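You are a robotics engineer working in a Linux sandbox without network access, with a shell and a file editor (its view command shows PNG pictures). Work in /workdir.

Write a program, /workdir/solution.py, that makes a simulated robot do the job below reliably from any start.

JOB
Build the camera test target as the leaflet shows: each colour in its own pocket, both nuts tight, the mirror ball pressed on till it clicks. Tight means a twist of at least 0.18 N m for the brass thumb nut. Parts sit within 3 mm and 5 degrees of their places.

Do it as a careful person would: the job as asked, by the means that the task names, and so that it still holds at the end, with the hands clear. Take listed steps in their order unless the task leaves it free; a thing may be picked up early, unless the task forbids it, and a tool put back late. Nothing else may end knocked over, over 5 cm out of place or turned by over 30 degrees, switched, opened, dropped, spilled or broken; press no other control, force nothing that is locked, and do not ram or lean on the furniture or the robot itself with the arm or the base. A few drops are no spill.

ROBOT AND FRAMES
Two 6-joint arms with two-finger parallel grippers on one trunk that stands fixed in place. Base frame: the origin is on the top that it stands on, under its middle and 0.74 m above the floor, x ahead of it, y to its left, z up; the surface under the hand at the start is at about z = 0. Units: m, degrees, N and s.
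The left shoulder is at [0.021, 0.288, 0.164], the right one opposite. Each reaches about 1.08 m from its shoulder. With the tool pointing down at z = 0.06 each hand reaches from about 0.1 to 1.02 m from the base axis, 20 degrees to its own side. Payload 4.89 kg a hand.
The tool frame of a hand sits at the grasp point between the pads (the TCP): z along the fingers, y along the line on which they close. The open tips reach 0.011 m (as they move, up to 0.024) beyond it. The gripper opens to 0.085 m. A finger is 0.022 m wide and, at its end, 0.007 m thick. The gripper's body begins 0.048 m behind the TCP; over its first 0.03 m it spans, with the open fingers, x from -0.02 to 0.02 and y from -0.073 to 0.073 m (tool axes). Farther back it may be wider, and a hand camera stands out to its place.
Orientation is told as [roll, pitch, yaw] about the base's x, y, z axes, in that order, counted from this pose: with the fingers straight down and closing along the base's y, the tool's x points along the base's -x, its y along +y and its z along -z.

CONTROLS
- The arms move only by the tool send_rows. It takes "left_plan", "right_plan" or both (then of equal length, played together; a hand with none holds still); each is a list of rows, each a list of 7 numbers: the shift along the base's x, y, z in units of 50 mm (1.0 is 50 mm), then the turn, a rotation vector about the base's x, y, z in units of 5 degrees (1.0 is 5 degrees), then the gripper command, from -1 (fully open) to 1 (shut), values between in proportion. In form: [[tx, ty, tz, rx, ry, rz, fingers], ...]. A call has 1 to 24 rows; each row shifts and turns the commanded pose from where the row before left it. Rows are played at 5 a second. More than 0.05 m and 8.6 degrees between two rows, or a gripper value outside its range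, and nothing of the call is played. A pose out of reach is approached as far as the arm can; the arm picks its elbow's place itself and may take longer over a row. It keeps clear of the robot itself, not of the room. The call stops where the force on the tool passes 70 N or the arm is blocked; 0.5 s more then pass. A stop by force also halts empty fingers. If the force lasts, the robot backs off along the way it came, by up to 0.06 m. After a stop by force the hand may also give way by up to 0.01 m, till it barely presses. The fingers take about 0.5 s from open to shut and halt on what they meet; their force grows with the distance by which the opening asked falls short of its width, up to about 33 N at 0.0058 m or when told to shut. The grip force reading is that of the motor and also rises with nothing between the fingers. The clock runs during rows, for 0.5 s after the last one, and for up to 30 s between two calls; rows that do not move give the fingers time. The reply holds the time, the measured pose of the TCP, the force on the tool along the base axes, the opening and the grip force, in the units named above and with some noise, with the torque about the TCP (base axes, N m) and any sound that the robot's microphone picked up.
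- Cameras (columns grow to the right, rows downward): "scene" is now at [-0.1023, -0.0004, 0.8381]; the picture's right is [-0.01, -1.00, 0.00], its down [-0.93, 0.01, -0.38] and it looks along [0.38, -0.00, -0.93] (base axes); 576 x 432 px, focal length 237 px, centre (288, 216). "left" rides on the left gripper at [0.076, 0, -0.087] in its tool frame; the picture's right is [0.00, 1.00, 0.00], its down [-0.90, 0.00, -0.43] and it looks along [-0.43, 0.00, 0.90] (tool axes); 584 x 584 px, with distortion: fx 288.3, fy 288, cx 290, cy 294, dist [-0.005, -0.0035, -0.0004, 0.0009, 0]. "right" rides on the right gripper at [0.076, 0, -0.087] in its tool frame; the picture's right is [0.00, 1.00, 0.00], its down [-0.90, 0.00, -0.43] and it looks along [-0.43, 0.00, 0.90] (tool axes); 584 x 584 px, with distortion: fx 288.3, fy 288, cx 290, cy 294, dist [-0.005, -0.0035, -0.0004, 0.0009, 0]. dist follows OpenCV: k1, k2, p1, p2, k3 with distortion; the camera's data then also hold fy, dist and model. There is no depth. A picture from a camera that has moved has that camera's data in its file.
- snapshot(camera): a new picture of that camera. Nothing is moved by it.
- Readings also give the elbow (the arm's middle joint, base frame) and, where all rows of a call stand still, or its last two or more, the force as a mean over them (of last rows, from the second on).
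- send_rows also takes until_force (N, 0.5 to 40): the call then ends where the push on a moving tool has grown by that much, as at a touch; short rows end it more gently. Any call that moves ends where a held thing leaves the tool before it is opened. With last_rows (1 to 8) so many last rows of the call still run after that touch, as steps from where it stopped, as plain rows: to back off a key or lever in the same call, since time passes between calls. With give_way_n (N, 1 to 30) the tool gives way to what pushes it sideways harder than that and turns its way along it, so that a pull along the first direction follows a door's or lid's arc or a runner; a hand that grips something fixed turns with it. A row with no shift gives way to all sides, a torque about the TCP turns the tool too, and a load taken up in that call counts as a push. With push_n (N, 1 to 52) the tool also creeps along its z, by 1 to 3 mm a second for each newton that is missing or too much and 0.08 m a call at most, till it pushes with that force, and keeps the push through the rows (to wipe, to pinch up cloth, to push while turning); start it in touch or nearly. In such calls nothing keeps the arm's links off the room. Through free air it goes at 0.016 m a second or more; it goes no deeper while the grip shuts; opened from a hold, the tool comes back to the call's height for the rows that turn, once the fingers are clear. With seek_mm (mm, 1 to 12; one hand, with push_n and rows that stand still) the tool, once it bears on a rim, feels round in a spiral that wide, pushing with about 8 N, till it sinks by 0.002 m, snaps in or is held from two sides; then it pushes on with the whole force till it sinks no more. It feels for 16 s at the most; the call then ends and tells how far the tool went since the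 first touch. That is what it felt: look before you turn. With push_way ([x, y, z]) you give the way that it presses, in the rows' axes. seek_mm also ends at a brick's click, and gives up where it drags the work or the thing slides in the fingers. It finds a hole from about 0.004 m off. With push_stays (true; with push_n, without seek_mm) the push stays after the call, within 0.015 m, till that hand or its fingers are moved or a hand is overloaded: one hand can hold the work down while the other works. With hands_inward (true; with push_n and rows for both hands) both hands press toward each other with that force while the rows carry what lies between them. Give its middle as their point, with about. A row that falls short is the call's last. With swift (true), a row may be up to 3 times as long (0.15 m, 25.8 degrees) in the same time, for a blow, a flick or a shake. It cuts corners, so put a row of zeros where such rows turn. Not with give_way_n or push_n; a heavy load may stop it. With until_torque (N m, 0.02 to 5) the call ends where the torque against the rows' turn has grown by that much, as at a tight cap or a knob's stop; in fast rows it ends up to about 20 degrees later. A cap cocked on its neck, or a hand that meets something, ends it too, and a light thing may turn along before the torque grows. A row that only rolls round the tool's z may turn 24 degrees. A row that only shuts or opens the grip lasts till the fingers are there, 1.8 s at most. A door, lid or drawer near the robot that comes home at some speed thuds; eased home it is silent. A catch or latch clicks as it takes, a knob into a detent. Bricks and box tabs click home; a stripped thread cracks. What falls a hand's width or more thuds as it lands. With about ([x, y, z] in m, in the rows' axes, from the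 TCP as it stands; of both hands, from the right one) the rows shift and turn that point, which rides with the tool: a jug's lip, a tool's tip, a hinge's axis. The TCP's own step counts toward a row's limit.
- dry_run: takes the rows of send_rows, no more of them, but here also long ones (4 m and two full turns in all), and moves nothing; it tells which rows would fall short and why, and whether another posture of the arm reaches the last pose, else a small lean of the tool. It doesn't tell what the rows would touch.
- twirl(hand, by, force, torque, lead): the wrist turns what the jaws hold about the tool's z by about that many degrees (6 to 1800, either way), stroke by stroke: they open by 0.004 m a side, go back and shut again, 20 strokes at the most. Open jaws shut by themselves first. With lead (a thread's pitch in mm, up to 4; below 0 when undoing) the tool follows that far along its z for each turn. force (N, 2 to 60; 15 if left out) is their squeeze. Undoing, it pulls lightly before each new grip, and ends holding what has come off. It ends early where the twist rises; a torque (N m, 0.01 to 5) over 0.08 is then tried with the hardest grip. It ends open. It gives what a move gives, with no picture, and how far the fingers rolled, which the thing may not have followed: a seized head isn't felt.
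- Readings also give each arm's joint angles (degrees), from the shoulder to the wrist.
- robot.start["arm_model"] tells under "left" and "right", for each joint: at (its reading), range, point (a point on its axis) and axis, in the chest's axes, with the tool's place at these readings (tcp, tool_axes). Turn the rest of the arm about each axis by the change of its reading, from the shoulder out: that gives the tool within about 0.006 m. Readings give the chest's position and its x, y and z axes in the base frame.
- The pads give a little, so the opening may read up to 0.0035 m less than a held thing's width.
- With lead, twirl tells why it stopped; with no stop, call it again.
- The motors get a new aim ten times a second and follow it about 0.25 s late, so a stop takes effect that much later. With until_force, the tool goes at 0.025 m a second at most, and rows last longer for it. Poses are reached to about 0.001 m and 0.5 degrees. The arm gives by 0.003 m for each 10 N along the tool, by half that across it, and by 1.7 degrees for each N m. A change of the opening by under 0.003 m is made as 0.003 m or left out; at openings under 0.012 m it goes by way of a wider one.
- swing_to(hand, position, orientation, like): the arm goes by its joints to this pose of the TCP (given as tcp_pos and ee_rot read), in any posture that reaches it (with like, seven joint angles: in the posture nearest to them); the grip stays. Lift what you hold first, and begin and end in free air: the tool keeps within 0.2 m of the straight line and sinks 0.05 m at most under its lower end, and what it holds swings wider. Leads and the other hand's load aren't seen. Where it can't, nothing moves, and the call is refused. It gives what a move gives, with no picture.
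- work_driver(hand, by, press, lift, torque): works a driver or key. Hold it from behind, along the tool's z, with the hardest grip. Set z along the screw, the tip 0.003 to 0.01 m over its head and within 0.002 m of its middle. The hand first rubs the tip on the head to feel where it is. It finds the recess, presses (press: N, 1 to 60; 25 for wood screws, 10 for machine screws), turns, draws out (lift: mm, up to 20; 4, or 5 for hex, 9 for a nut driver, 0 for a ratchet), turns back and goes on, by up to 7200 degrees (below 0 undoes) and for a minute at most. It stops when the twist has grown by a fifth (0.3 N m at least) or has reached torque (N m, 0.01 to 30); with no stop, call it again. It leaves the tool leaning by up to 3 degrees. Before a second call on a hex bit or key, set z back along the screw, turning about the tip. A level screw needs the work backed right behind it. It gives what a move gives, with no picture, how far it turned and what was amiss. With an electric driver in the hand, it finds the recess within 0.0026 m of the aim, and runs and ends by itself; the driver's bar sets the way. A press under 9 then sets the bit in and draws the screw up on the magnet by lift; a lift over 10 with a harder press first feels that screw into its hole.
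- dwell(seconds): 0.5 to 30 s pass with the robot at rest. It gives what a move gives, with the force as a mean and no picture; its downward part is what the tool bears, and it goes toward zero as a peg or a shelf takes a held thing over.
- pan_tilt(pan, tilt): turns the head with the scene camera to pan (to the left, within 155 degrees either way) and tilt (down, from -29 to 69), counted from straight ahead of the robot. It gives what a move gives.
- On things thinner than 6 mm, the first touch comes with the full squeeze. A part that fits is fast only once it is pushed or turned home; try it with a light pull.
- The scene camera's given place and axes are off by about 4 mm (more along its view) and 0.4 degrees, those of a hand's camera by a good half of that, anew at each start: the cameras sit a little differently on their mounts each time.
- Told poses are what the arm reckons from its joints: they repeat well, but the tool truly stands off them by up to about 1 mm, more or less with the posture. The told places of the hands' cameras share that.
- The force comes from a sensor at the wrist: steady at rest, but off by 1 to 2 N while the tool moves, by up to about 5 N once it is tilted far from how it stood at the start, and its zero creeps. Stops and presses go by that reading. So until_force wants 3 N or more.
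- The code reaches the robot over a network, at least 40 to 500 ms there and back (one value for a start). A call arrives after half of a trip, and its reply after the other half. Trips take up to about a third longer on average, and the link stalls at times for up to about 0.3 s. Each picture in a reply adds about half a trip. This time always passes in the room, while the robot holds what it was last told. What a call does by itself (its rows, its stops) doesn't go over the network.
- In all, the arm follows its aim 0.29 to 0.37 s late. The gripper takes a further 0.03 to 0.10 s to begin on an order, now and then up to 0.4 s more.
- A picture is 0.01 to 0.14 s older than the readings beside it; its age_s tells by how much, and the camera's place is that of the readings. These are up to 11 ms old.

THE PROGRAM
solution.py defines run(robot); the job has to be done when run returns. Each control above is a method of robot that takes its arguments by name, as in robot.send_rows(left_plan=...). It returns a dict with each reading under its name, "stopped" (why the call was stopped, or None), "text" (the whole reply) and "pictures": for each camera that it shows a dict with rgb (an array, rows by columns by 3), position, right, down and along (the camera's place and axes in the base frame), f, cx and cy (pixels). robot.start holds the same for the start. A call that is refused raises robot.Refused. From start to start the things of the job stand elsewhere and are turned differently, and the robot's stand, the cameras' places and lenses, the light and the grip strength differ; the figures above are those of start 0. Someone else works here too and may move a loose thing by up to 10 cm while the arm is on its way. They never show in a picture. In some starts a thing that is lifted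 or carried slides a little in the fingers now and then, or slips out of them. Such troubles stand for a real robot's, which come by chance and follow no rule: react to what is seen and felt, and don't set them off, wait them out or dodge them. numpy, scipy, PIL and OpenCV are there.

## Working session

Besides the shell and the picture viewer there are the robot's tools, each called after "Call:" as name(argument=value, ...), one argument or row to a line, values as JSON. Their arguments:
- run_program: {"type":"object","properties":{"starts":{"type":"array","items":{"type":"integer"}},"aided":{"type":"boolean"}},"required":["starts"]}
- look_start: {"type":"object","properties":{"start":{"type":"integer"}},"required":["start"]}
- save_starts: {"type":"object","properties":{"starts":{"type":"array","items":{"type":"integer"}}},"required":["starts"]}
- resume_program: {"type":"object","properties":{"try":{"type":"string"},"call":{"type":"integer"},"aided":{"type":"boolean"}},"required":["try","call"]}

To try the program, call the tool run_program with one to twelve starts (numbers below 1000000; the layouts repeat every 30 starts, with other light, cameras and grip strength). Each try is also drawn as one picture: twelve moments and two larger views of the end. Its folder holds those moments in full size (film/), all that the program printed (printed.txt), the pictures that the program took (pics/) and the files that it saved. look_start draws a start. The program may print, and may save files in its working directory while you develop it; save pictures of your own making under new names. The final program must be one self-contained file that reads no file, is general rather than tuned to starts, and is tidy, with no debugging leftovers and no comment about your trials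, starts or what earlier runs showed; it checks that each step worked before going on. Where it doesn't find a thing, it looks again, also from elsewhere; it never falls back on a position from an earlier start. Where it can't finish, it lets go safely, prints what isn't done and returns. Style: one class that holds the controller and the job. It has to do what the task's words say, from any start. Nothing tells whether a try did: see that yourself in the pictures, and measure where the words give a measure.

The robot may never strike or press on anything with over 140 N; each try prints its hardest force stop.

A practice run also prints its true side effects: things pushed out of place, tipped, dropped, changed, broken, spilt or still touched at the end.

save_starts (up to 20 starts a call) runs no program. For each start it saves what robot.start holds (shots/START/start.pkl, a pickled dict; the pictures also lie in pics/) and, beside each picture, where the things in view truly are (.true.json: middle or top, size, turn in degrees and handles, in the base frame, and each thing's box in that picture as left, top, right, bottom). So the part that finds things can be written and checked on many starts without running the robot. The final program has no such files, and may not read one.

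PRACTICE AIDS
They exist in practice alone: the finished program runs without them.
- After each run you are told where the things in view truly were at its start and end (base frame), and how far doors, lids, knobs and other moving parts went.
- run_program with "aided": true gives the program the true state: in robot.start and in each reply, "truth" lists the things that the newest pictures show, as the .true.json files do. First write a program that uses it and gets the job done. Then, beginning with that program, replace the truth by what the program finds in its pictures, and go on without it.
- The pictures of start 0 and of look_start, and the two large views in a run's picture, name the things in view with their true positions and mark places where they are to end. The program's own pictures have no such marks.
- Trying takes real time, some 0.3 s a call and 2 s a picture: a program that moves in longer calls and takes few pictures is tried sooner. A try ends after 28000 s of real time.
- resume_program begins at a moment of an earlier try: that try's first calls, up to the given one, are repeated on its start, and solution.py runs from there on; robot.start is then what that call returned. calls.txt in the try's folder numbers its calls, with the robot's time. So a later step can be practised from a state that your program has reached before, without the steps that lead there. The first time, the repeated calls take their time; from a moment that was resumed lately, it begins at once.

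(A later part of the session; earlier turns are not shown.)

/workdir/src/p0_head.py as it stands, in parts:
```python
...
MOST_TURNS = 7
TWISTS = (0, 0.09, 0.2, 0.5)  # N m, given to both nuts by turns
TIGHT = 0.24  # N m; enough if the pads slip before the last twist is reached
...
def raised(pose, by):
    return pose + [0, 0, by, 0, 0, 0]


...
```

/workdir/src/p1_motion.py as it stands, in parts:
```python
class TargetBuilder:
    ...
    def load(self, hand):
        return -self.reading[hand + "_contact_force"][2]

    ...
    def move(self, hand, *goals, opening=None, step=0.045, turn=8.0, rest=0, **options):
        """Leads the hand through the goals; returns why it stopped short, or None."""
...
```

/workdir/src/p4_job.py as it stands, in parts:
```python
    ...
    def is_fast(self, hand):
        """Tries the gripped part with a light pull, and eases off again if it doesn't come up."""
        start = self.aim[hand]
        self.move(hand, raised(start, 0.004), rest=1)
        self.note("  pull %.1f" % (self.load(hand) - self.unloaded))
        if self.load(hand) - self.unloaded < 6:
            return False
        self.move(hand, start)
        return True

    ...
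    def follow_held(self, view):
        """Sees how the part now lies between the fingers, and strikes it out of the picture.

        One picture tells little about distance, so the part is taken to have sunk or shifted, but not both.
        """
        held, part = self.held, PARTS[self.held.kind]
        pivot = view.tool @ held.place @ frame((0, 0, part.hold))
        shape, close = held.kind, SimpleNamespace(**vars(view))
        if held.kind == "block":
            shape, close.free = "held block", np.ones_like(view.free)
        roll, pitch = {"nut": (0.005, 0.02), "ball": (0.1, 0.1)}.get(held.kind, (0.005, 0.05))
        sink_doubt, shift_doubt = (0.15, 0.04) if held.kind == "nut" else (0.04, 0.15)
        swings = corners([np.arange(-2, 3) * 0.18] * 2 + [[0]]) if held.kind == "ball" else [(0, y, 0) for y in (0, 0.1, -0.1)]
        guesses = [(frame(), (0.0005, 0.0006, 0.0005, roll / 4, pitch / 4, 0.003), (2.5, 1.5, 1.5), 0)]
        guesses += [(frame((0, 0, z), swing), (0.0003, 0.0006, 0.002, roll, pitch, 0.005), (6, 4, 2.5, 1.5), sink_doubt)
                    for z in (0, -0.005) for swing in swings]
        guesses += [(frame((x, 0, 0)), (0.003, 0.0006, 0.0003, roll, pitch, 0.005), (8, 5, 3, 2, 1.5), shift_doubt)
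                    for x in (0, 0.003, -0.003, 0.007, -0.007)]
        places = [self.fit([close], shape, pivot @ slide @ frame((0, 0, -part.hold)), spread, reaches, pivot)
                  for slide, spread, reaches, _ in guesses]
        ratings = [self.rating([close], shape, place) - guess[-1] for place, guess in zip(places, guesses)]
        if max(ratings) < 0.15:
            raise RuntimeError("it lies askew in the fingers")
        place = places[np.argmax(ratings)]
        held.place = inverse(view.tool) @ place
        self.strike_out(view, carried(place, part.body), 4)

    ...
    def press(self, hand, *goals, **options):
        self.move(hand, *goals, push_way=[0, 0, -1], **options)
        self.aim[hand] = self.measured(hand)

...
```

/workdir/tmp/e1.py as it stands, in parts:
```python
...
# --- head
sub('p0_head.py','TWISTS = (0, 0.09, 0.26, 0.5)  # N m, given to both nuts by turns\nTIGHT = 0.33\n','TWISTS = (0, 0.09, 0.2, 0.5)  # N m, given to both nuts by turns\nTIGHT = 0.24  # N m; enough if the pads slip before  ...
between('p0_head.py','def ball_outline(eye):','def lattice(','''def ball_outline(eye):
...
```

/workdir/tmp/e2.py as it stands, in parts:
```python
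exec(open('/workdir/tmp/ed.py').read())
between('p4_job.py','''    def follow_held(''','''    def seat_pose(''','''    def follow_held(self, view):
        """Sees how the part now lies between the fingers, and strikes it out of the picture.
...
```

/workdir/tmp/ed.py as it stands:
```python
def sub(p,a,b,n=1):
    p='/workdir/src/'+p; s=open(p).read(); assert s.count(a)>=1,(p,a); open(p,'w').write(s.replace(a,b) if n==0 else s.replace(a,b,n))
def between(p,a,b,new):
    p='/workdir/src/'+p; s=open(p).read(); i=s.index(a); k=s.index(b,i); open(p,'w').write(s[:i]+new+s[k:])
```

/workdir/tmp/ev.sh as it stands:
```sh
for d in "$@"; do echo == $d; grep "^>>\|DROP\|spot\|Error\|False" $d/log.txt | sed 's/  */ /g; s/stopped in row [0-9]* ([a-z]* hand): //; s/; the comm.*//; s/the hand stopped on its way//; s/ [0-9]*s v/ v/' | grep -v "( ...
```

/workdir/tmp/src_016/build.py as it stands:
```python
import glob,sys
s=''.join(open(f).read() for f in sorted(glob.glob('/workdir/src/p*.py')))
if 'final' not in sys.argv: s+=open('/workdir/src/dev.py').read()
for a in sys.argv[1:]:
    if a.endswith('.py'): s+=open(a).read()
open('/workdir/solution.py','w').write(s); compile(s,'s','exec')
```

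```bash
cd /workdir && python3 - <<'EOF'
exec(open('/workdir/tmp/ed.py').read())
sub('p4_job.py','else [(0, y, 0) for y in (0, 0.1, -0.1)]','else [(0, 0, 0)]')
sub('p4_job.py','.get(held.kind, (0.005, 0.05))','.get(held.kind, (0.005, 0.03))')
EOF
python3 tmp/t2.py block mask | grep -v "030_start2[01]\|030_start12"; python3 src/build.py
```

```text
015_start0 18 blue block err [ 0.3  0.4 -0.4] prior [0.1 0.6 4.1] tilt 0.9 2 r0.65
015_start0 55 yellow block err [ 1.7 -0.9 -2.9] prior [-1.4 -0.4 -3.1] tilt 0.5 1 r0.65
015_start0 93 mask err [-0.3 -0.8  0.3] prior [ 0.1 -1.2  3. ] tilt 0.5 1 r0.81
024_start10 62 grey block err [ 1.6  0.1 -0.5] prior [ 1.9 -0.6 -0.3] tilt 0.2 7 r0.36
030_start17 33 yellow block err [ 0.3  0.4 -0.2] prior [0.3 0.2 5.1] tilt 0.1 2 r0.86
030_start18 18 blue block err [ 1.6 -0.2 -0.4] prior [ 1.5  0.3 -0.3] tilt 0.1 0 r0.62
030_start18 61 mask err [-0.6 -0.9  0. ] prior [-0.1 -1.6  5.5] tilt 0.5 0 r0.81
block 137 mean [ 0.38 -0.07 -0.19  0.36 -0.1  -0.01] sd [0.69 0.76 0.67 0.79 0.39 0.86]
mask 19 mean [ 0.03 -0.02  0.01 -0.07 -0.12  0.26] sd [0.45 0.65 0.33 0.41 0.63 1.51]
```

Call:
run_program(
  starts=[21,19],
  aided=true,
)

```text
start 21: the program ran to its end; ended at 855 s after 629 calls; force stops 0; side effects: none; picture: runs/033_start21/film.png
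truly, at the start (base frame, m): target base middle [0.251, -0.014, 0.02], turned -84.0 degrees; red block middle [0.26, -0.284, 0.013], turned -69.0 degrees; green block middle [0.311, -0.376, 0.013], turned -96.0 degrees; blue block middle [0.248, -0.217, 0.013], turned -96.0 degrees; white block middle [0.319, -0.301, 0.013], turned -96.0 degrees; grey block middle [0.232, -0.368, 0.013], turned -96.0 degrees; yellow block middle [0.327, -0.225, 0.013], turned -96.0 degrees; window mask middle [0.314, 0.268, 0.025], turned -89.0 degrees; brass thumb nut middle [0.21, 0.341, 0.012], turned -89.0 degrees; brass thumb nut middle [0.212, 0.271, 0.012], turned -89.0 degrees; mirror ball middle [0.209, 0.196, 0.035], turned -89.0 degrees; yellow t-shirt middle [0.568, -0.421, 0.036], its own corners (two of the hem, then the upper outer ends) [[0.489, -0.425, 0.005], [0.561, -0.417, 0.005], [0.617, -0.519, 0.005], [0.513, -0.344, 0.005]], the middle of its top edge [0.652, -0.444, 0.009], 20% lying open; blue washing tub middle [0.565, -0.43, 0.043], turned -90.0 degrees; target leaflet middle [0.565, 0.023, 0.133], turned -89.0 degrees; folded blue t-shirt middle [0.585, 0.435, 0.031], turned -89.0 degrees; folded red t-shirt middle [0.595, 0.439, 0.01], turned -91.0 degrees
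truly, at the end (base frame, m): target base middle [0.25, -0.014, 0.02], turned -84.0 degrees; red block middle [0.248, 0.042, 0.019], turned -84.0 degrees; green block middle [0.253, -0.014, 0.019], turned -84.0 degrees; blue block middle [0.26, -0.069, 0.019], turned -84.0 degrees; white block middle [0.191, 0.036, 0.019], turned -84.0 degrees; grey block middle [0.198, -0.02, 0.019], turned -83.0 degrees; yellow block middle [0.204, -0.075, 0.019], turned -84.0 degrees; window mask middle [0.225, -0.016, 0.038], turned -84.0 degrees; brass thumb nut middle [0.237, -0.12, 0.04], turned -171.0 degrees; brass thumb nut middle [0.215, 0.087, 0.04], turned 113.0 degrees; mirror ball middle [0.315, -0.007, 0.059], turned -133.0 degrees; yellow t-shirt middle [0.568, -0.421, 0.036], its own corners (two of the hem, then the upper outer ends) [[0.489, -0.425, 0.005], [0.561, -0.417, 0.005], [0.617, -0.519, 0.005], [0.513, -0.344, 0.005]], the middle of its top edge [0.652, -0.444, 0.009], 20% lying open; blue washing tub middle [0.565, -0.43, 0.043], turned -90.0 degrees; folded blue t-shirt middle [0.585, 0.435, 0.031], turned -89.0 degrees
The camera test target is built.

start 19: the program ran to its end; ended at 826 s after 658 calls; force stops 0; side effects: none; picture: runs/033_start19/film.png
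truly, at the start (base frame, m): target base middle [0.246, 0.026, 0.02], turned -86.0 degrees; red block middle [0.222, -0.262, 0.013], turned -89.0 degrees; green block middle [0.303, -0.336, 0.013], turned -89.0 degrees; blue block middle [0.221, -0.186, 0.013], turned -89.0 degrees; white block middle [0.293, -0.282, 0.013], turned -23.0 degrees; grey block middle [0.223, -0.338, 0.013], turned -89.0 degrees; yellow block middle [0.301, -0.184, 0.013], turned -89.0 degrees; window mask middle [0.298, 0.315, 0.025], turned -90.0 degrees; brass thumb nut middle [0.196, 0.39, 0.012], turned -90.0 degrees; brass thumb nut middle [0.196, 0.32, 0.012], turned -90.0 degrees; mirror ball middle [0.192, 0.245, 0.035], turned -90.0 degrees; yellow t-shirt middle [0.518, -0.37, 0.036], its own corners (two of the hem, then the upper outer ends) [[0.439, -0.375, 0.005], [0.511, -0.367, 0.005], [0.567, -0.469, 0.005], [0.463, -0.294, 0.005]], the middle of its top edge [0.602, -0.393, 0.009], 20% lying open; target leaflet middle [0.543, 0.012, 0.133], turned -85.0 degrees; blue washing tub middle [0.515, -0.38, 0.043], turned -90.0 degrees; folded blue t-shirt middle [0.535, 0.486, 0.031], turned -89.0 degrees; folded red t-shirt middle [0.545, 0.49, 0.01], turned -91.0 degrees
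truly, at the end (base frame, m): target base middle [0.246, 0.026, 0.02], turned -86.0 degrees; red block middle [0.247, 0.083, 0.019], turned -86.0 degrees; green block middle [0.25, 0.027, 0.019], turned -176.0 degrees; blue block middle [0.254, -0.029, 0.019], turned -87.0 degrees; white block middle [0.19, 0.079, 0.019], turned 4.0 degrees; grey block middle [0.194, 0.023, 0.019], turned -87.0 degrees; yellow block middle [0.199, -0.033, 0.019], turned -86.0 degrees; window mask middle [0.221, 0.025, 0.038], turned -86.0 degrees; brass thumb nut middle [0.229, -0.079, 0.04], turned -174.0 degrees; brass thumb nut middle [0.216, 0.129, 0.04], turned -164.0 degrees; mirror ball middle [0.312, 0.031, 0.059], turned -180.0 degrees; folded blue t-shirt middle [0.535, 0.486, 0.031], turned -89.0 degrees; folded red t-shirt middle [0.545, 0.49, 0.01], turned -91.0 degrees; yellow t-shirt middle [0.518, -0.37, 0.036], its own corners (two of the hem, then the upper outer ends) [[0.439, -0.375, 0.005], [0.511, -0.367, 0.005], [0.567, -0.469, 0.005], [0.463, -0.294, 0.005]], the middle of its top edge [0.602, -0.393, 0.009], 20% lying open; blue washing tub middle [0.515, -0.38, 0.043], turned -90.0 degrees; mask tray middle [0.26, 0.315, 0.008], turned -90.0 degrees
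The camera test target is built.
```

```bash
cd /workdir; for s in 21 19; do echo == $s; grep ">>\|turned\|pull\|worked\|nut \[" runs/033_start$s/log.txt | sed 's/  */ /g' | cut -c1-200 | tail -24; done
```

```text
== 21
 [282 354s v55] pull 6.9
 [347 466s v58] worked first nut 0 True turns 5.30 grip 19.0
 [359 478s v60] pull 0.9
 [368 490s v61] turned -5.9 -0.8
 [369 492s v61] pull 6.7
 [434 604s v64] worked second nut 0 True turns 5.30 grip 18.5
 [456 633s v65] first nut [0.0, 0.03, 0.04, 0.06, 0.05, 0.04, 0.05, 0.05, 0.03, 0.03, 0.02, 0.02, 0.04, 0.04]
 [471 654s v65] first nut [0.0, 0.02, 0.03, 0.02, 0.04, 0.03, 0.05, 0.03, 0.05, 0.05, 0.06, 0.06, 0.08]
 [473 657s v65] worked first nut 0.09 False turns 6.23 grip 41.1
 [496 689s v66] second nut [0.0, 0.01, 0.02, 0.01, 0.01, 0.01, 0.0, 0.0, 0.02, 0.06, 0.02, 0.02, 0.02, 0.04]
 [508 705s v66] second nut [0.0, 0.07, 0.08, 0.08, 0.08, 0.08, 0.09, 0.09, 0.11, 0.1]
 [510 708s v66] worked second nut 0.09 True turns 5.97 grip 40.9
 [520 720s v67] first nut [0.0, 0.2]
 [522 722s v67] worked first nut 0.09 True turns 6.27 grip 40.6
 [534 736s v68] first nut [0.0, 0.18, 0.26, 0.24]
 [536 738s v68] worked first nut 0.2 True turns 6.35 grip 40.5
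 [558 764s v69] second nut [0.0, 0.09, 0.14, 0.09, 0.1, 0.07, 0.12, 0.17, 0.18, 0.17, 0.15, 0.19, 0.26, 0.32]
 [560 766s v69] worked second nut 0.2 True turns 6.25 grip 40.8
 [574 784s v70] first nut [0.0, 0.13, 0.0, 0.31, 0.51, 0.58]
 [576 786s v70] worked first nut 0.5 True turns 6.47 grip 40.7
 [592 805s v71] second nut [0.0, 0.32, 0.31, 0.41, 0.44, 0.44, 0.52, 0.52]
 [594 807s v71] worked second nut 0.5 True turns 6.40 grip 40.0
 [610 830s v74] pull -0.1
>> The camera test target is built.
== 19
 [284 328s v55] pull 6.3
 [349 430s v58] worked first nut 0 True turns 5.30 grip 18.1
 [361 441s v60] pull 1.7
 [370 452s v61] turned -6.0 -0.7
 [371 454s v61] pull 6.5
 [436 554s v64] worked second nut 0 True turns 5.30 grip 17.4
 [456 579s v65] first nut [0.0, 0.02, 0.02, 0.03, 0.02, 0.01, 0.03, 0.03, 0.03, 0.02, 0.02, 0.02]
 [470 597s v65] first nut [0.0, 0.02, 0.02, 0.03, 0.01, 0.02, 0.04, 0.02, 0.02, 0.04, 0.05, 0.07]
 [472 600s v65] worked first nut 0.09 False turns 6.22 grip 31.5
 [493 627s v66] second nut [0.0, 0.0, 0.0, 0.01, 0.02, 0.02, 0.03, 0.02, -0.02, 0.0, 0.0, 0.03]
 [501 638s v66] second nut [0.0, 0.08, 0.06, 0.08, 0.1, 0.09]
 [503 640s v66] worked second nut 0.09 True turns 5.88 grip 31.9
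 [514 652s v67] first nut [0.0, 0.1, 0.15]
 [516 654s v67] worked first nut 0.09 True turns 6.28 grip 32.4
 [528 667s v68] first nut [0.0, -0.08, 0.22, 0.3]
 [530 669s v68] worked first nut 0.2 True turns 6.38 grip 32.0
 [552 693s v69] second nut [0.0, 0.11, 0.13, 0.11, 0.14, 0.15, 0.18, 0.08, -0.04, -0.11, 0.16, 0.18, 0.23, 0.3]
 [554 696s v69] worked second nut 0.2 True turns 6.15 grip 31.5
 [586 732s v70] first nut [0.0, 0.1, 0.06, -0.09, 0.21, 0.47, 0.2, 0.23, 0.1, 0.06, -0.11, 0.24, 0.23, 0.29, 0.17, 0.07, -0.1, -0.14, 0.18, 0.46, 0.31, 0.22, 0.12, 0.03]
 [588 736s v70] worked first nut 0.5 True turns 6.85 grip 32.2
 [621 774s v71] second nut [0.0, 0.25, 0.26, 0.34, 0.4, 0.39, 0.43, 0.28, 0.24, 0.18, 0.06, -0.04, 0.15, 0.53, 0.26, 0.28, 0.26, 0.09, 0.01, -0.13, 0.35, 0.41, 0.29, 0.21]
 [623 777s v71] worked second nut 0.5 True turns 6.62 grip 32.1
 [639 801s v74] pull 0.6
>> The camera test target is built.
```

View /workdir/runs/033_start19/film.png

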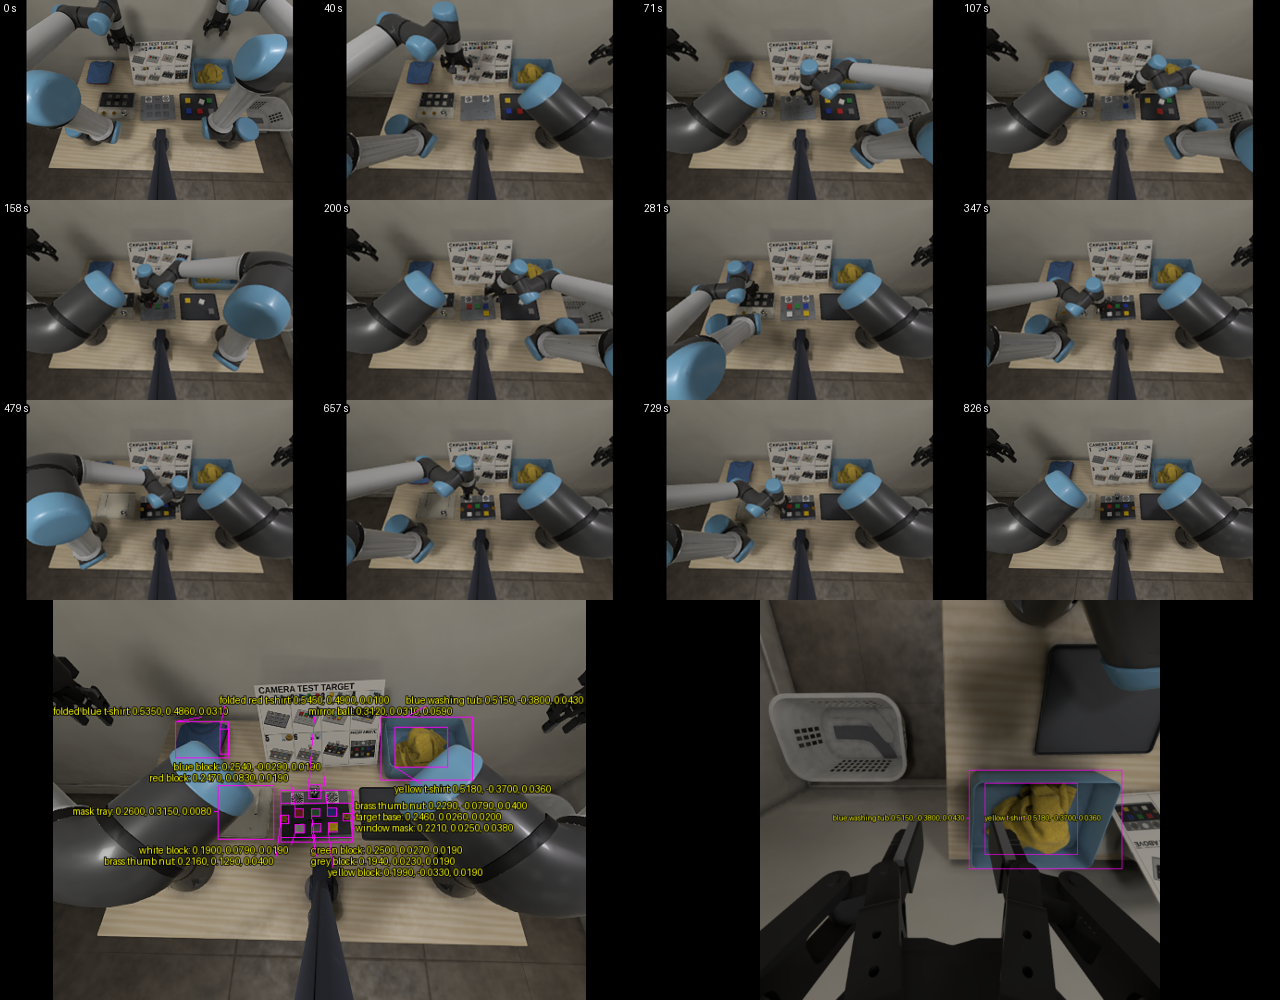

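```bash
cd /workdir && python3 - <<'EOF'
exec(open('/workdir/tmp/ed.py').read())
sub('p4_job.py','''        self.move(hand, *goals, push_way=[0, 0, -1], **options)
''','''        """Moves while pressing down, then eases off."""
        self.move(hand, *goals, push_way=[0, 0, -1], **options)
        self.move(hand, raised(self.aim[hand], GIVE * (self.unloaded - self.load(hand))))
''')
sub('p0_head.py','WRIST =','GIVE = 0.0003  # m for each N along the tool\nWRIST =')
sub('p0_head.py','(0, 0.09, 0.2, 0.5)','(0, 0.09, 0.2, 0.38)')
sub('p4_job.py','if self.load(hand) - self.unloaded < 6:','if self.load(hand) - self.unloaded < 5.5:')
EOF
python3 src/build.py
```

```text
(no output)
```

Call:
run_program(
  starts=[12,17,18,20],
  aided=true,
)

```text
start 12: the program ran to its end; ended at 832 s after 655 calls; force stops 0; side effects: none; picture: runs/034_start12/film.png
truly, at the start (base frame, m): target base middle [0.261, 0.029, 0.02], turned -22.0 degrees; red block middle [0.239, -0.234, 0.013], turned 4.0 degrees; green block middle [0.309, -0.327, 0.013], turned -92.0 degrees; blue block middle [0.234, -0.172, 0.013], turned -92.0 degrees; white block middle [0.3, -0.232, 0.013], turned -72.0 degrees; grey block middle [0.229, -0.324, 0.013], turned -92.0 degrees; yellow block middle [0.313, -0.175, 0.013], turned -92.0 degrees; window mask middle [0.293, 0.314, 0.025], turned -89.0 degrees; brass thumb nut middle [0.19, 0.387, 0.012], turned -89.0 degrees; brass thumb nut middle [0.191, 0.317, 0.012], turned -89.0 degrees; mirror ball middle [0.188, 0.242, 0.035], turned -89.0 degrees; target leaflet middle [0.543, 0.021, 0.133], turned -85.0 degrees; yellow t-shirt middle [0.518, -0.371, 0.036], its own corners (two of the hem, then the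 upper outer ends) [[0.439, -0.375, 0.005], [0.511, -0.367, 0.005], [0.567, -0.469, 0.005], [0.463, -0.294, 0.005]], the middle of its top edge [0.602, -0.394, 0.009], 20% lying open; blue washing tub middle [0.515, -0.38, 0.043], turned -90.0 degrees; folded blue t-shirt middle [0.535, 0.485, 0.031], turned -89.0 degrees; folded red t-shirt middle [0.545, 0.489, 0.01], turned -91.0 degrees
truly, at the end (base frame, m): target base middle [0.26, 0.03, 0.02], turned -22.0 degrees; red block middle [0.21, 0.054, 0.019], turned -22.0 degrees; green block middle [0.261, 0.034, 0.019], turned -112.0 degrees; blue block middle [0.313, 0.013, 0.019], turned -112.0 degrees; white block middle [0.188, 0.002, 0.019], turned -112.0 degrees; grey block middle [0.24, -0.019, 0.019], turned -112.0 degrees; yellow block middle [0.292, -0.04, 0.019], turned 158.0 degrees; window mask middle [0.25, 0.006, 0.038], turned -22.0 degrees; brass thumb nut middle [0.154, 0.047, 0.04], turned 156.0 degrees; brass thumb nut middle [0.347, -0.032, 0.04], turned -119.0 degrees; mirror ball middle [0.284, 0.091, 0.059], turned -179.0 degrees; folded blue t-shirt middle [0.535, 0.485, 0.031], turned -89.0 degrees; folded red t-shirt middle [0.545, 0.489, 0.01], turned -91.0 degrees; yellow t-shirt middle [0.518, -0.371, 0.036], its own corners (two of the hem, then the upper outer ends) [[0.439, -0.375, 0.005], [0.511, -0.367, 0.005], [0.567, -0.469, 0.005], [0.463, -0.294, 0.005]], the middle of its top edge [0.602, -0.394, 0.009], 20% lying open; blue washing tub middle [0.515, -0.38, 0.043], turned -90.0 degrees; mask tray middle [0.255, 0.313, 0.008], turned -89.0 degrees
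The camera test target is built.

start 17: the program ran to its end; ended at 804 s after 636 calls; force stops 0; side effects: none; picture: runs/034_start17/film.png
truly, at the start (base frame, m): target base middle [0.289, -0.026, 0.02], turned 3.0 degrees; red block middle [0.278, -0.309, 0.013], turned -94.0 degrees; green block middle [0.352, -0.39, 0.013], turned -94.0 degrees; blue block middle [0.283, -0.233, 0.013], turned -94.0 degrees; white block middle [0.352, -0.299, 0.013], turned 79.0 degrees; grey block middle [0.273, -0.385, 0.013], turned -94.0 degrees; yellow block middle [0.362, -0.239, 0.013], turned -94.0 degrees; window mask middle [0.351, 0.267, 0.025], turned -93.0 degrees; brass thumb nut middle [0.253, 0.346, 0.012], turned -93.0 degrees; brass thumb nut middle [0.249, 0.276, 0.012], turned -93.0 degrees; mirror ball middle [0.242, 0.202, 0.035], turned -93.0 degrees; target leaflet middle [0.601, -0.007, 0.133], turned -90.0 degrees; yellow t-shirt middle [0.568, -0.421, 0.036], its own corners (two of the hem, then the upper outer ends) [[0.489, -0.425, 0.005], [0.561, -0.417, 0.005], [0.617, -0.519, 0.005], [0.513, -0.344, 0.005]], the middle of its top edge [0.652, -0.444, 0.009], 20% lying open; blue washing tub middle [0.565, -0.43, 0.043], turned -90.0 degrees; block tray middle [0.318, -0.312, 0.006], turned -94.0 degrees; mask tray middle [0.313, 0.268, 0.008], turned -93.0 degrees
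truly, at the end (base frame, m): target base middle [0.288, -0.023, 0.02], turned 2.0 degrees; red block middle [0.231, -0.021, 0.019], turned -88.0 degrees; green block middle [0.288, -0.019, 0.019], turned -88.0 degrees; blue block middle [0.344, -0.017, 0.019], turned -88.0 degrees; white block middle [0.234, -0.077, 0.019], turned 92.0 degrees; grey block middle [0.29, -0.075, 0.019], turned -89.0 degrees; yellow block middle [0.346, -0.073, 0.019], turned -88.0 degrees; window mask middle [0.288, -0.048, 0.038], turned 2.0 degrees; brass thumb nut middle [0.185, -0.05, 0.04], turned 137.0 degrees; brass thumb nut middle [0.393, -0.043, 0.04], turned -147.0 degrees; mirror ball middle [0.286, 0.043, 0.059], turned -123.0 degrees; yellow t-shirt middle [0.568, -0.421, 0.036], its own corners (two of the hem, then the upper outer ends) [[0.489, -0.425, 0.005], [0.561, -0.417, 0.005], [0.617, -0.519, 0.005], [0.513, -0.344, 0.005]], the middle of its top edge [0.652, -0.444, 0.009], 20% lying open; blue washing tub middle [0.565, -0.43, 0.043], turned -90.0 degrees; folded blue t-shirt middle [0.585, 0.435, 0.031], turned -89.0 degrees; block tray middle [0.318, -0.312, 0.006], turned -94.0 degrees
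The camera test target is built.

start 18: the program ran to its end; ended at 889 s after 635 calls; force stops 0; side effects: none; picture: runs/034_start18/film.png
truly, at the start (base frame, m): target base middle [0.262, 0.023, 0.02], turned 94.0 degrees; red block middle [0.256, -0.281, 0.013], turned 3.0 degrees; green block middle [0.355, -0.332, 0.013], turned -82.0 degrees; blue block middle [0.255, -0.192, 0.013], turned -82.0 degrees; white block middle [0.345, -0.257, 0.013], turned -82.0 degrees; grey block middle [0.276, -0.343, 0.013], turned -82.0 degrees; yellow block middle [0.335, -0.182, 0.013], turned -82.0 degrees; window mask middle [0.31, 0.316, 0.025], turned -93.0 degrees; brass thumb nut middle [0.212, 0.396, 0.012], turned -93.0 degrees; brass thumb nut middle [0.208, 0.326, 0.012], turned -93.0 degrees; mirror ball middle [0.2, 0.251, 0.035], turned -93.0 degrees; target leaflet middle [0.553, 0.021, 0.133], turned -91.0 degrees; yellow t-shirt middle [0.568, -0.371, 0.036], its own corners (two of the hem, then the upper outer ends) [[0.489, -0.375, 0.005], [0.561, -0.367, 0.005], [0.617, -0.469, 0.005], [0.513, -0.294, 0.005]], the middle of its top edge [0.652, -0.394, 0.009], 20% lying open; blue washing tub middle [0.565, -0.38, 0.043], turned -90.0 degrees; block tray middle [0.305, -0.262, 0.006], turned -82.0 degrees; folded blue t-shirt middle [0.585, 0.485, 0.031], turned -89.0 degrees
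truly, at the end (base frame, m): target base middle [0.26, 0.023, 0.02], turned 94.0 degrees; red block middle [0.261, -0.033, 0.019], turned 4.0 degrees; green block middle [0.256, 0.022, 0.019], turned -86.0 degrees; blue block middle [0.252, 0.078, 0.019], turned -86.0 degrees; white block middle [0.317, -0.029, 0.019], turned -86.0 degrees; grey block middle [0.313, 0.027, 0.019], turned -86.0 degrees; yellow block middle [0.309, 0.083, 0.019], turned -86.0 degrees; window mask middle [0.285, 0.024, 0.038], turned -86.0 degrees; brass thumb nut middle [0.291, -0.079, 0.04], turned 128.0 degrees; brass thumb nut middle [0.277, 0.128, 0.04], turned -177.0 degrees; mirror ball middle [0.195, 0.018, 0.059], turned 177.0 degrees; folded blue t-shirt middle [0.585, 0.485, 0.031], turned -89.0 degrees; folded red t-shirt middle [0.595, 0.489, 0.01], turned -91.0 degrees; mask tray middle [0.272, 0.318, 0.008], turned -93.0 degrees; yellow t-shirt middle [0.568, -0.371, 0.036], its own corners (two of the hem, then the upper outer ends) [[0.489, -0.375, 0.005], [0.561, -0.367, 0.005], [0.617, -0.469, 0.005], [0.513, -0.294, 0.005]], the middle of its top edge [0.652, -0.394, 0.009], 20% lying open
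The camera test target is built.

start 20: the program ran to its end; ended at 1118 s after 673 calls; force stops 0; side effects: none; picture: runs/034_start20/film.png
truly, at the start (base frame, m): target base middle [0.236, 0.038, 0.02], turned -87.0 degrees; red block middle [0.203, -0.263, 0.013], turned -77.0 degrees; green block middle [0.298, -0.319, 0.013], turned -77.0 degrees; blue block middle [0.186, -0.189, 0.013], turned -77.0 degrees; white block middle [0.258, -0.241, 0.013], turned 84.0 degrees; grey block middle [0.22, -0.337, 0.013], turned -77.0 degrees; yellow block middle [0.265, -0.171, 0.013], turned -77.0 degrees; window mask middle [0.29, 0.316, 0.025], turned -89.0 degrees; brass thumb nut middle [0.188, 0.32, 0.012], turned -89.0 degrees; mirror ball middle [0.185, 0.245, 0.035], turned -89.0 degrees; target leaflet middle [0.512, 0.068, 0.133], turned -95.0 degrees; yellow t-shirt middle [0.518, -0.371, 0.036], its own corners (two of the hem, then the upper outer ends) [[0.439, -0.375, 0.005], [0.511, -0.367, 0.005], [0.567, -0.469, 0.005], [0.463, -0.294, 0.005]], the middle of its top edge [0.602, -0.394, 0.009], 20% lying open; folded blue t-shirt middle [0.535, 0.485, 0.031], turned -89.0 degrees; blue washing tub middle [0.515, -0.38, 0.043], turned -90.0 degrees; folded red t-shirt middle [0.545, 0.489, 0.01], turned -91.0 degrees; mask tray middle [0.252, 0.316, 0.008], turned -89.0 degrees
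truly, at the end (base frame, m): target base middle [0.237, 0.039, 0.02], turned -87.0 degrees; red block middle [0.237, 0.095, 0.019], turned -87.0 degrees; green block middle [0.24, 0.04, 0.019], turned -87.0 degrees; blue block middle [0.244, -0.016, 0.019], turned -87.0 degrees; white block middle [0.181, 0.092, 0.019], turned 93.0 degrees; grey block middle [0.185, 0.036, 0.019], turned -87.0 degrees; yellow block middle [0.188, -0.019, 0.019], turned -87.0 degrees; window mask middle [0.212, 0.038, 0.038], turned -87.0 degrees; brass thumb nut middle [0.207, 0.142, 0.04], turned 140.0 degrees; brass thumb nut middle [0.219, -0.066, 0.04], turned -103.0 degrees; mirror ball middle [0.303, 0.043, 0.059], turned -179.0 degrees; folded blue t-shirt middle [0.535, 0.485, 0.031], turned -89.0 degrees; folded red t-shirt middle [0.545, 0.489, 0.01], turned -91.0 degrees; yellow t-shirt middle [0.518, -0.371, 0.036], its own corners (two of the hem, then the upper outer ends) [[0.439, -0.375, 0.005], [0.511, -0.367, 0.005], [0.567, -0.469, 0.005], [0.463, -0.294, 0.005]], the middle of its top edge [0.602, -0.394, 0.009], 20% lying open; blue washing tub middle [0.515, -0.38, 0.043], turned -90.0 degrees; mask tray middle [0.252, 0.316, 0.008], turned -89.0 degrees
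The camera test target is built.
```

```bash
cd /workdir; cp -r src /tmp/src_ok_034; ls runs/034_start20 | grep -v "^v[0-9]"; cat runs/034_start20/printed.txt | head -5; N=10 bash tmp/ev.sh runs/034_start*; grep -h "turned" -A1 runs/034_*/log.txt | sed 's/  */ /g' | grep -v "^--" | paste - - ; grep -h "nut \[0" runs/034_start20/log.txt | sed 's/  */ /g'| cut -c1-200; du -sh runs; df -h /workdir | tail -1
```

```text
calls.txt
film
film.png
log.txt
pics
printed.txt
solution.py
views.pkl
The camera test target is built.
== runs/034_start12
 [474 v65] worked first nut 0.09 False turns 6.22 grip 24.7
>> The camera test target is built.
== runs/034_start17
>> The camera test target is built.
== runs/034_start18
 [196 v40] sits grey block False [ 0.55 -0.4 -1.72 -0.05 0.02 -0.61] r0.47 T(313 28 f10 y-86 t0)
>> The camera test target is built.
== runs/034_start20
 [158 v36] spot [ 263.95 -169.71 12.55] 0.78 [ 264.33 -170.33 3.49 12.99 1.78] az 107 T(265 -171 f4 y-77 t0)
 [206 v47] spot [ 219.31 -337.44 12.07] 0.45 [ 219.93 -336.13 3.47 103.06 0.1 ] az -82 T(220 -337 f4 y-77 t0)
 [524 v78] worked first nut 0.09 False turns 6.21 grip 36.7
>> The camera test target is built.
 [283 334s v55] turned -0.6 -0.2	 [284 335s v55] pull 12.3
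 [372 462s v61] turned -0.7 -0.6	 [373 463s v61] pull 10.5
 [282 324s v55] turned -0.2 -1.5	 [283 325s v55] pull 12.1
 [370 458s v61] turned -0.3 -1.1	 [371 459s v61] pull 10.0
 [291 378s v58] turned 2.1 -0.5	 [292 379s v58] pull 11.2
 [379 519s v64] turned -0.7 -0.3	 [380 520s v64] pull 12.1
 [332 534s v68] turned 2.4 -1.5	 [333 536s v68] pull 12.6
 [420 697s v74] turned -1.3 -0.9	 [421 699s v74] pull 9.5
 [506 857s v78] first nut [0.0, 0.01, 0.03, 0.01, 0.02, 0.03, 0.03, 0.02, 0.01, 0.01, 0.02, 0.03]
 [522 883s v78] first nut [0.0, 0.04, 0.03, 0.03, 0.04, 0.04, 0.03, 0.03, 0.05, 0.06, 0.05, 0.06, 0.08, 0.09]
 [549 926s v79] second nut [0.0, 0.03, 0.04, 0.02, 0.04, 0.04, 0.04, 0.04, 0.06, 0.05, 0.06, 0.06, 0.06, 0.06, 0.08, 0.05]
 [555 936s v79] second nut [0.0, 0.08, 0.09, 0.12]
 [567 954s v80] first nut [0.0, 0.2]
 [580 972s v81] first nut [0.0, 0.3, 0.31]
 [601 1001s v82] second nut [0.0, 0.13, 0.16, 0.19, 0.16, 0.16, 0.19, 0.16, 0.18, 0.24, 0.22]
 [614 1021s v83] first nut [0.0, 0.39, 0.41]
 [635 1051s v84] second nut [0.0, 0.26, 0.39, 0.24, 0.16, 0.09, -0.03, 0.23, 0.38, 0.41, 0.44]
4.5G	runs
/dev/vda        252G  6.0G   76G   8% /
```

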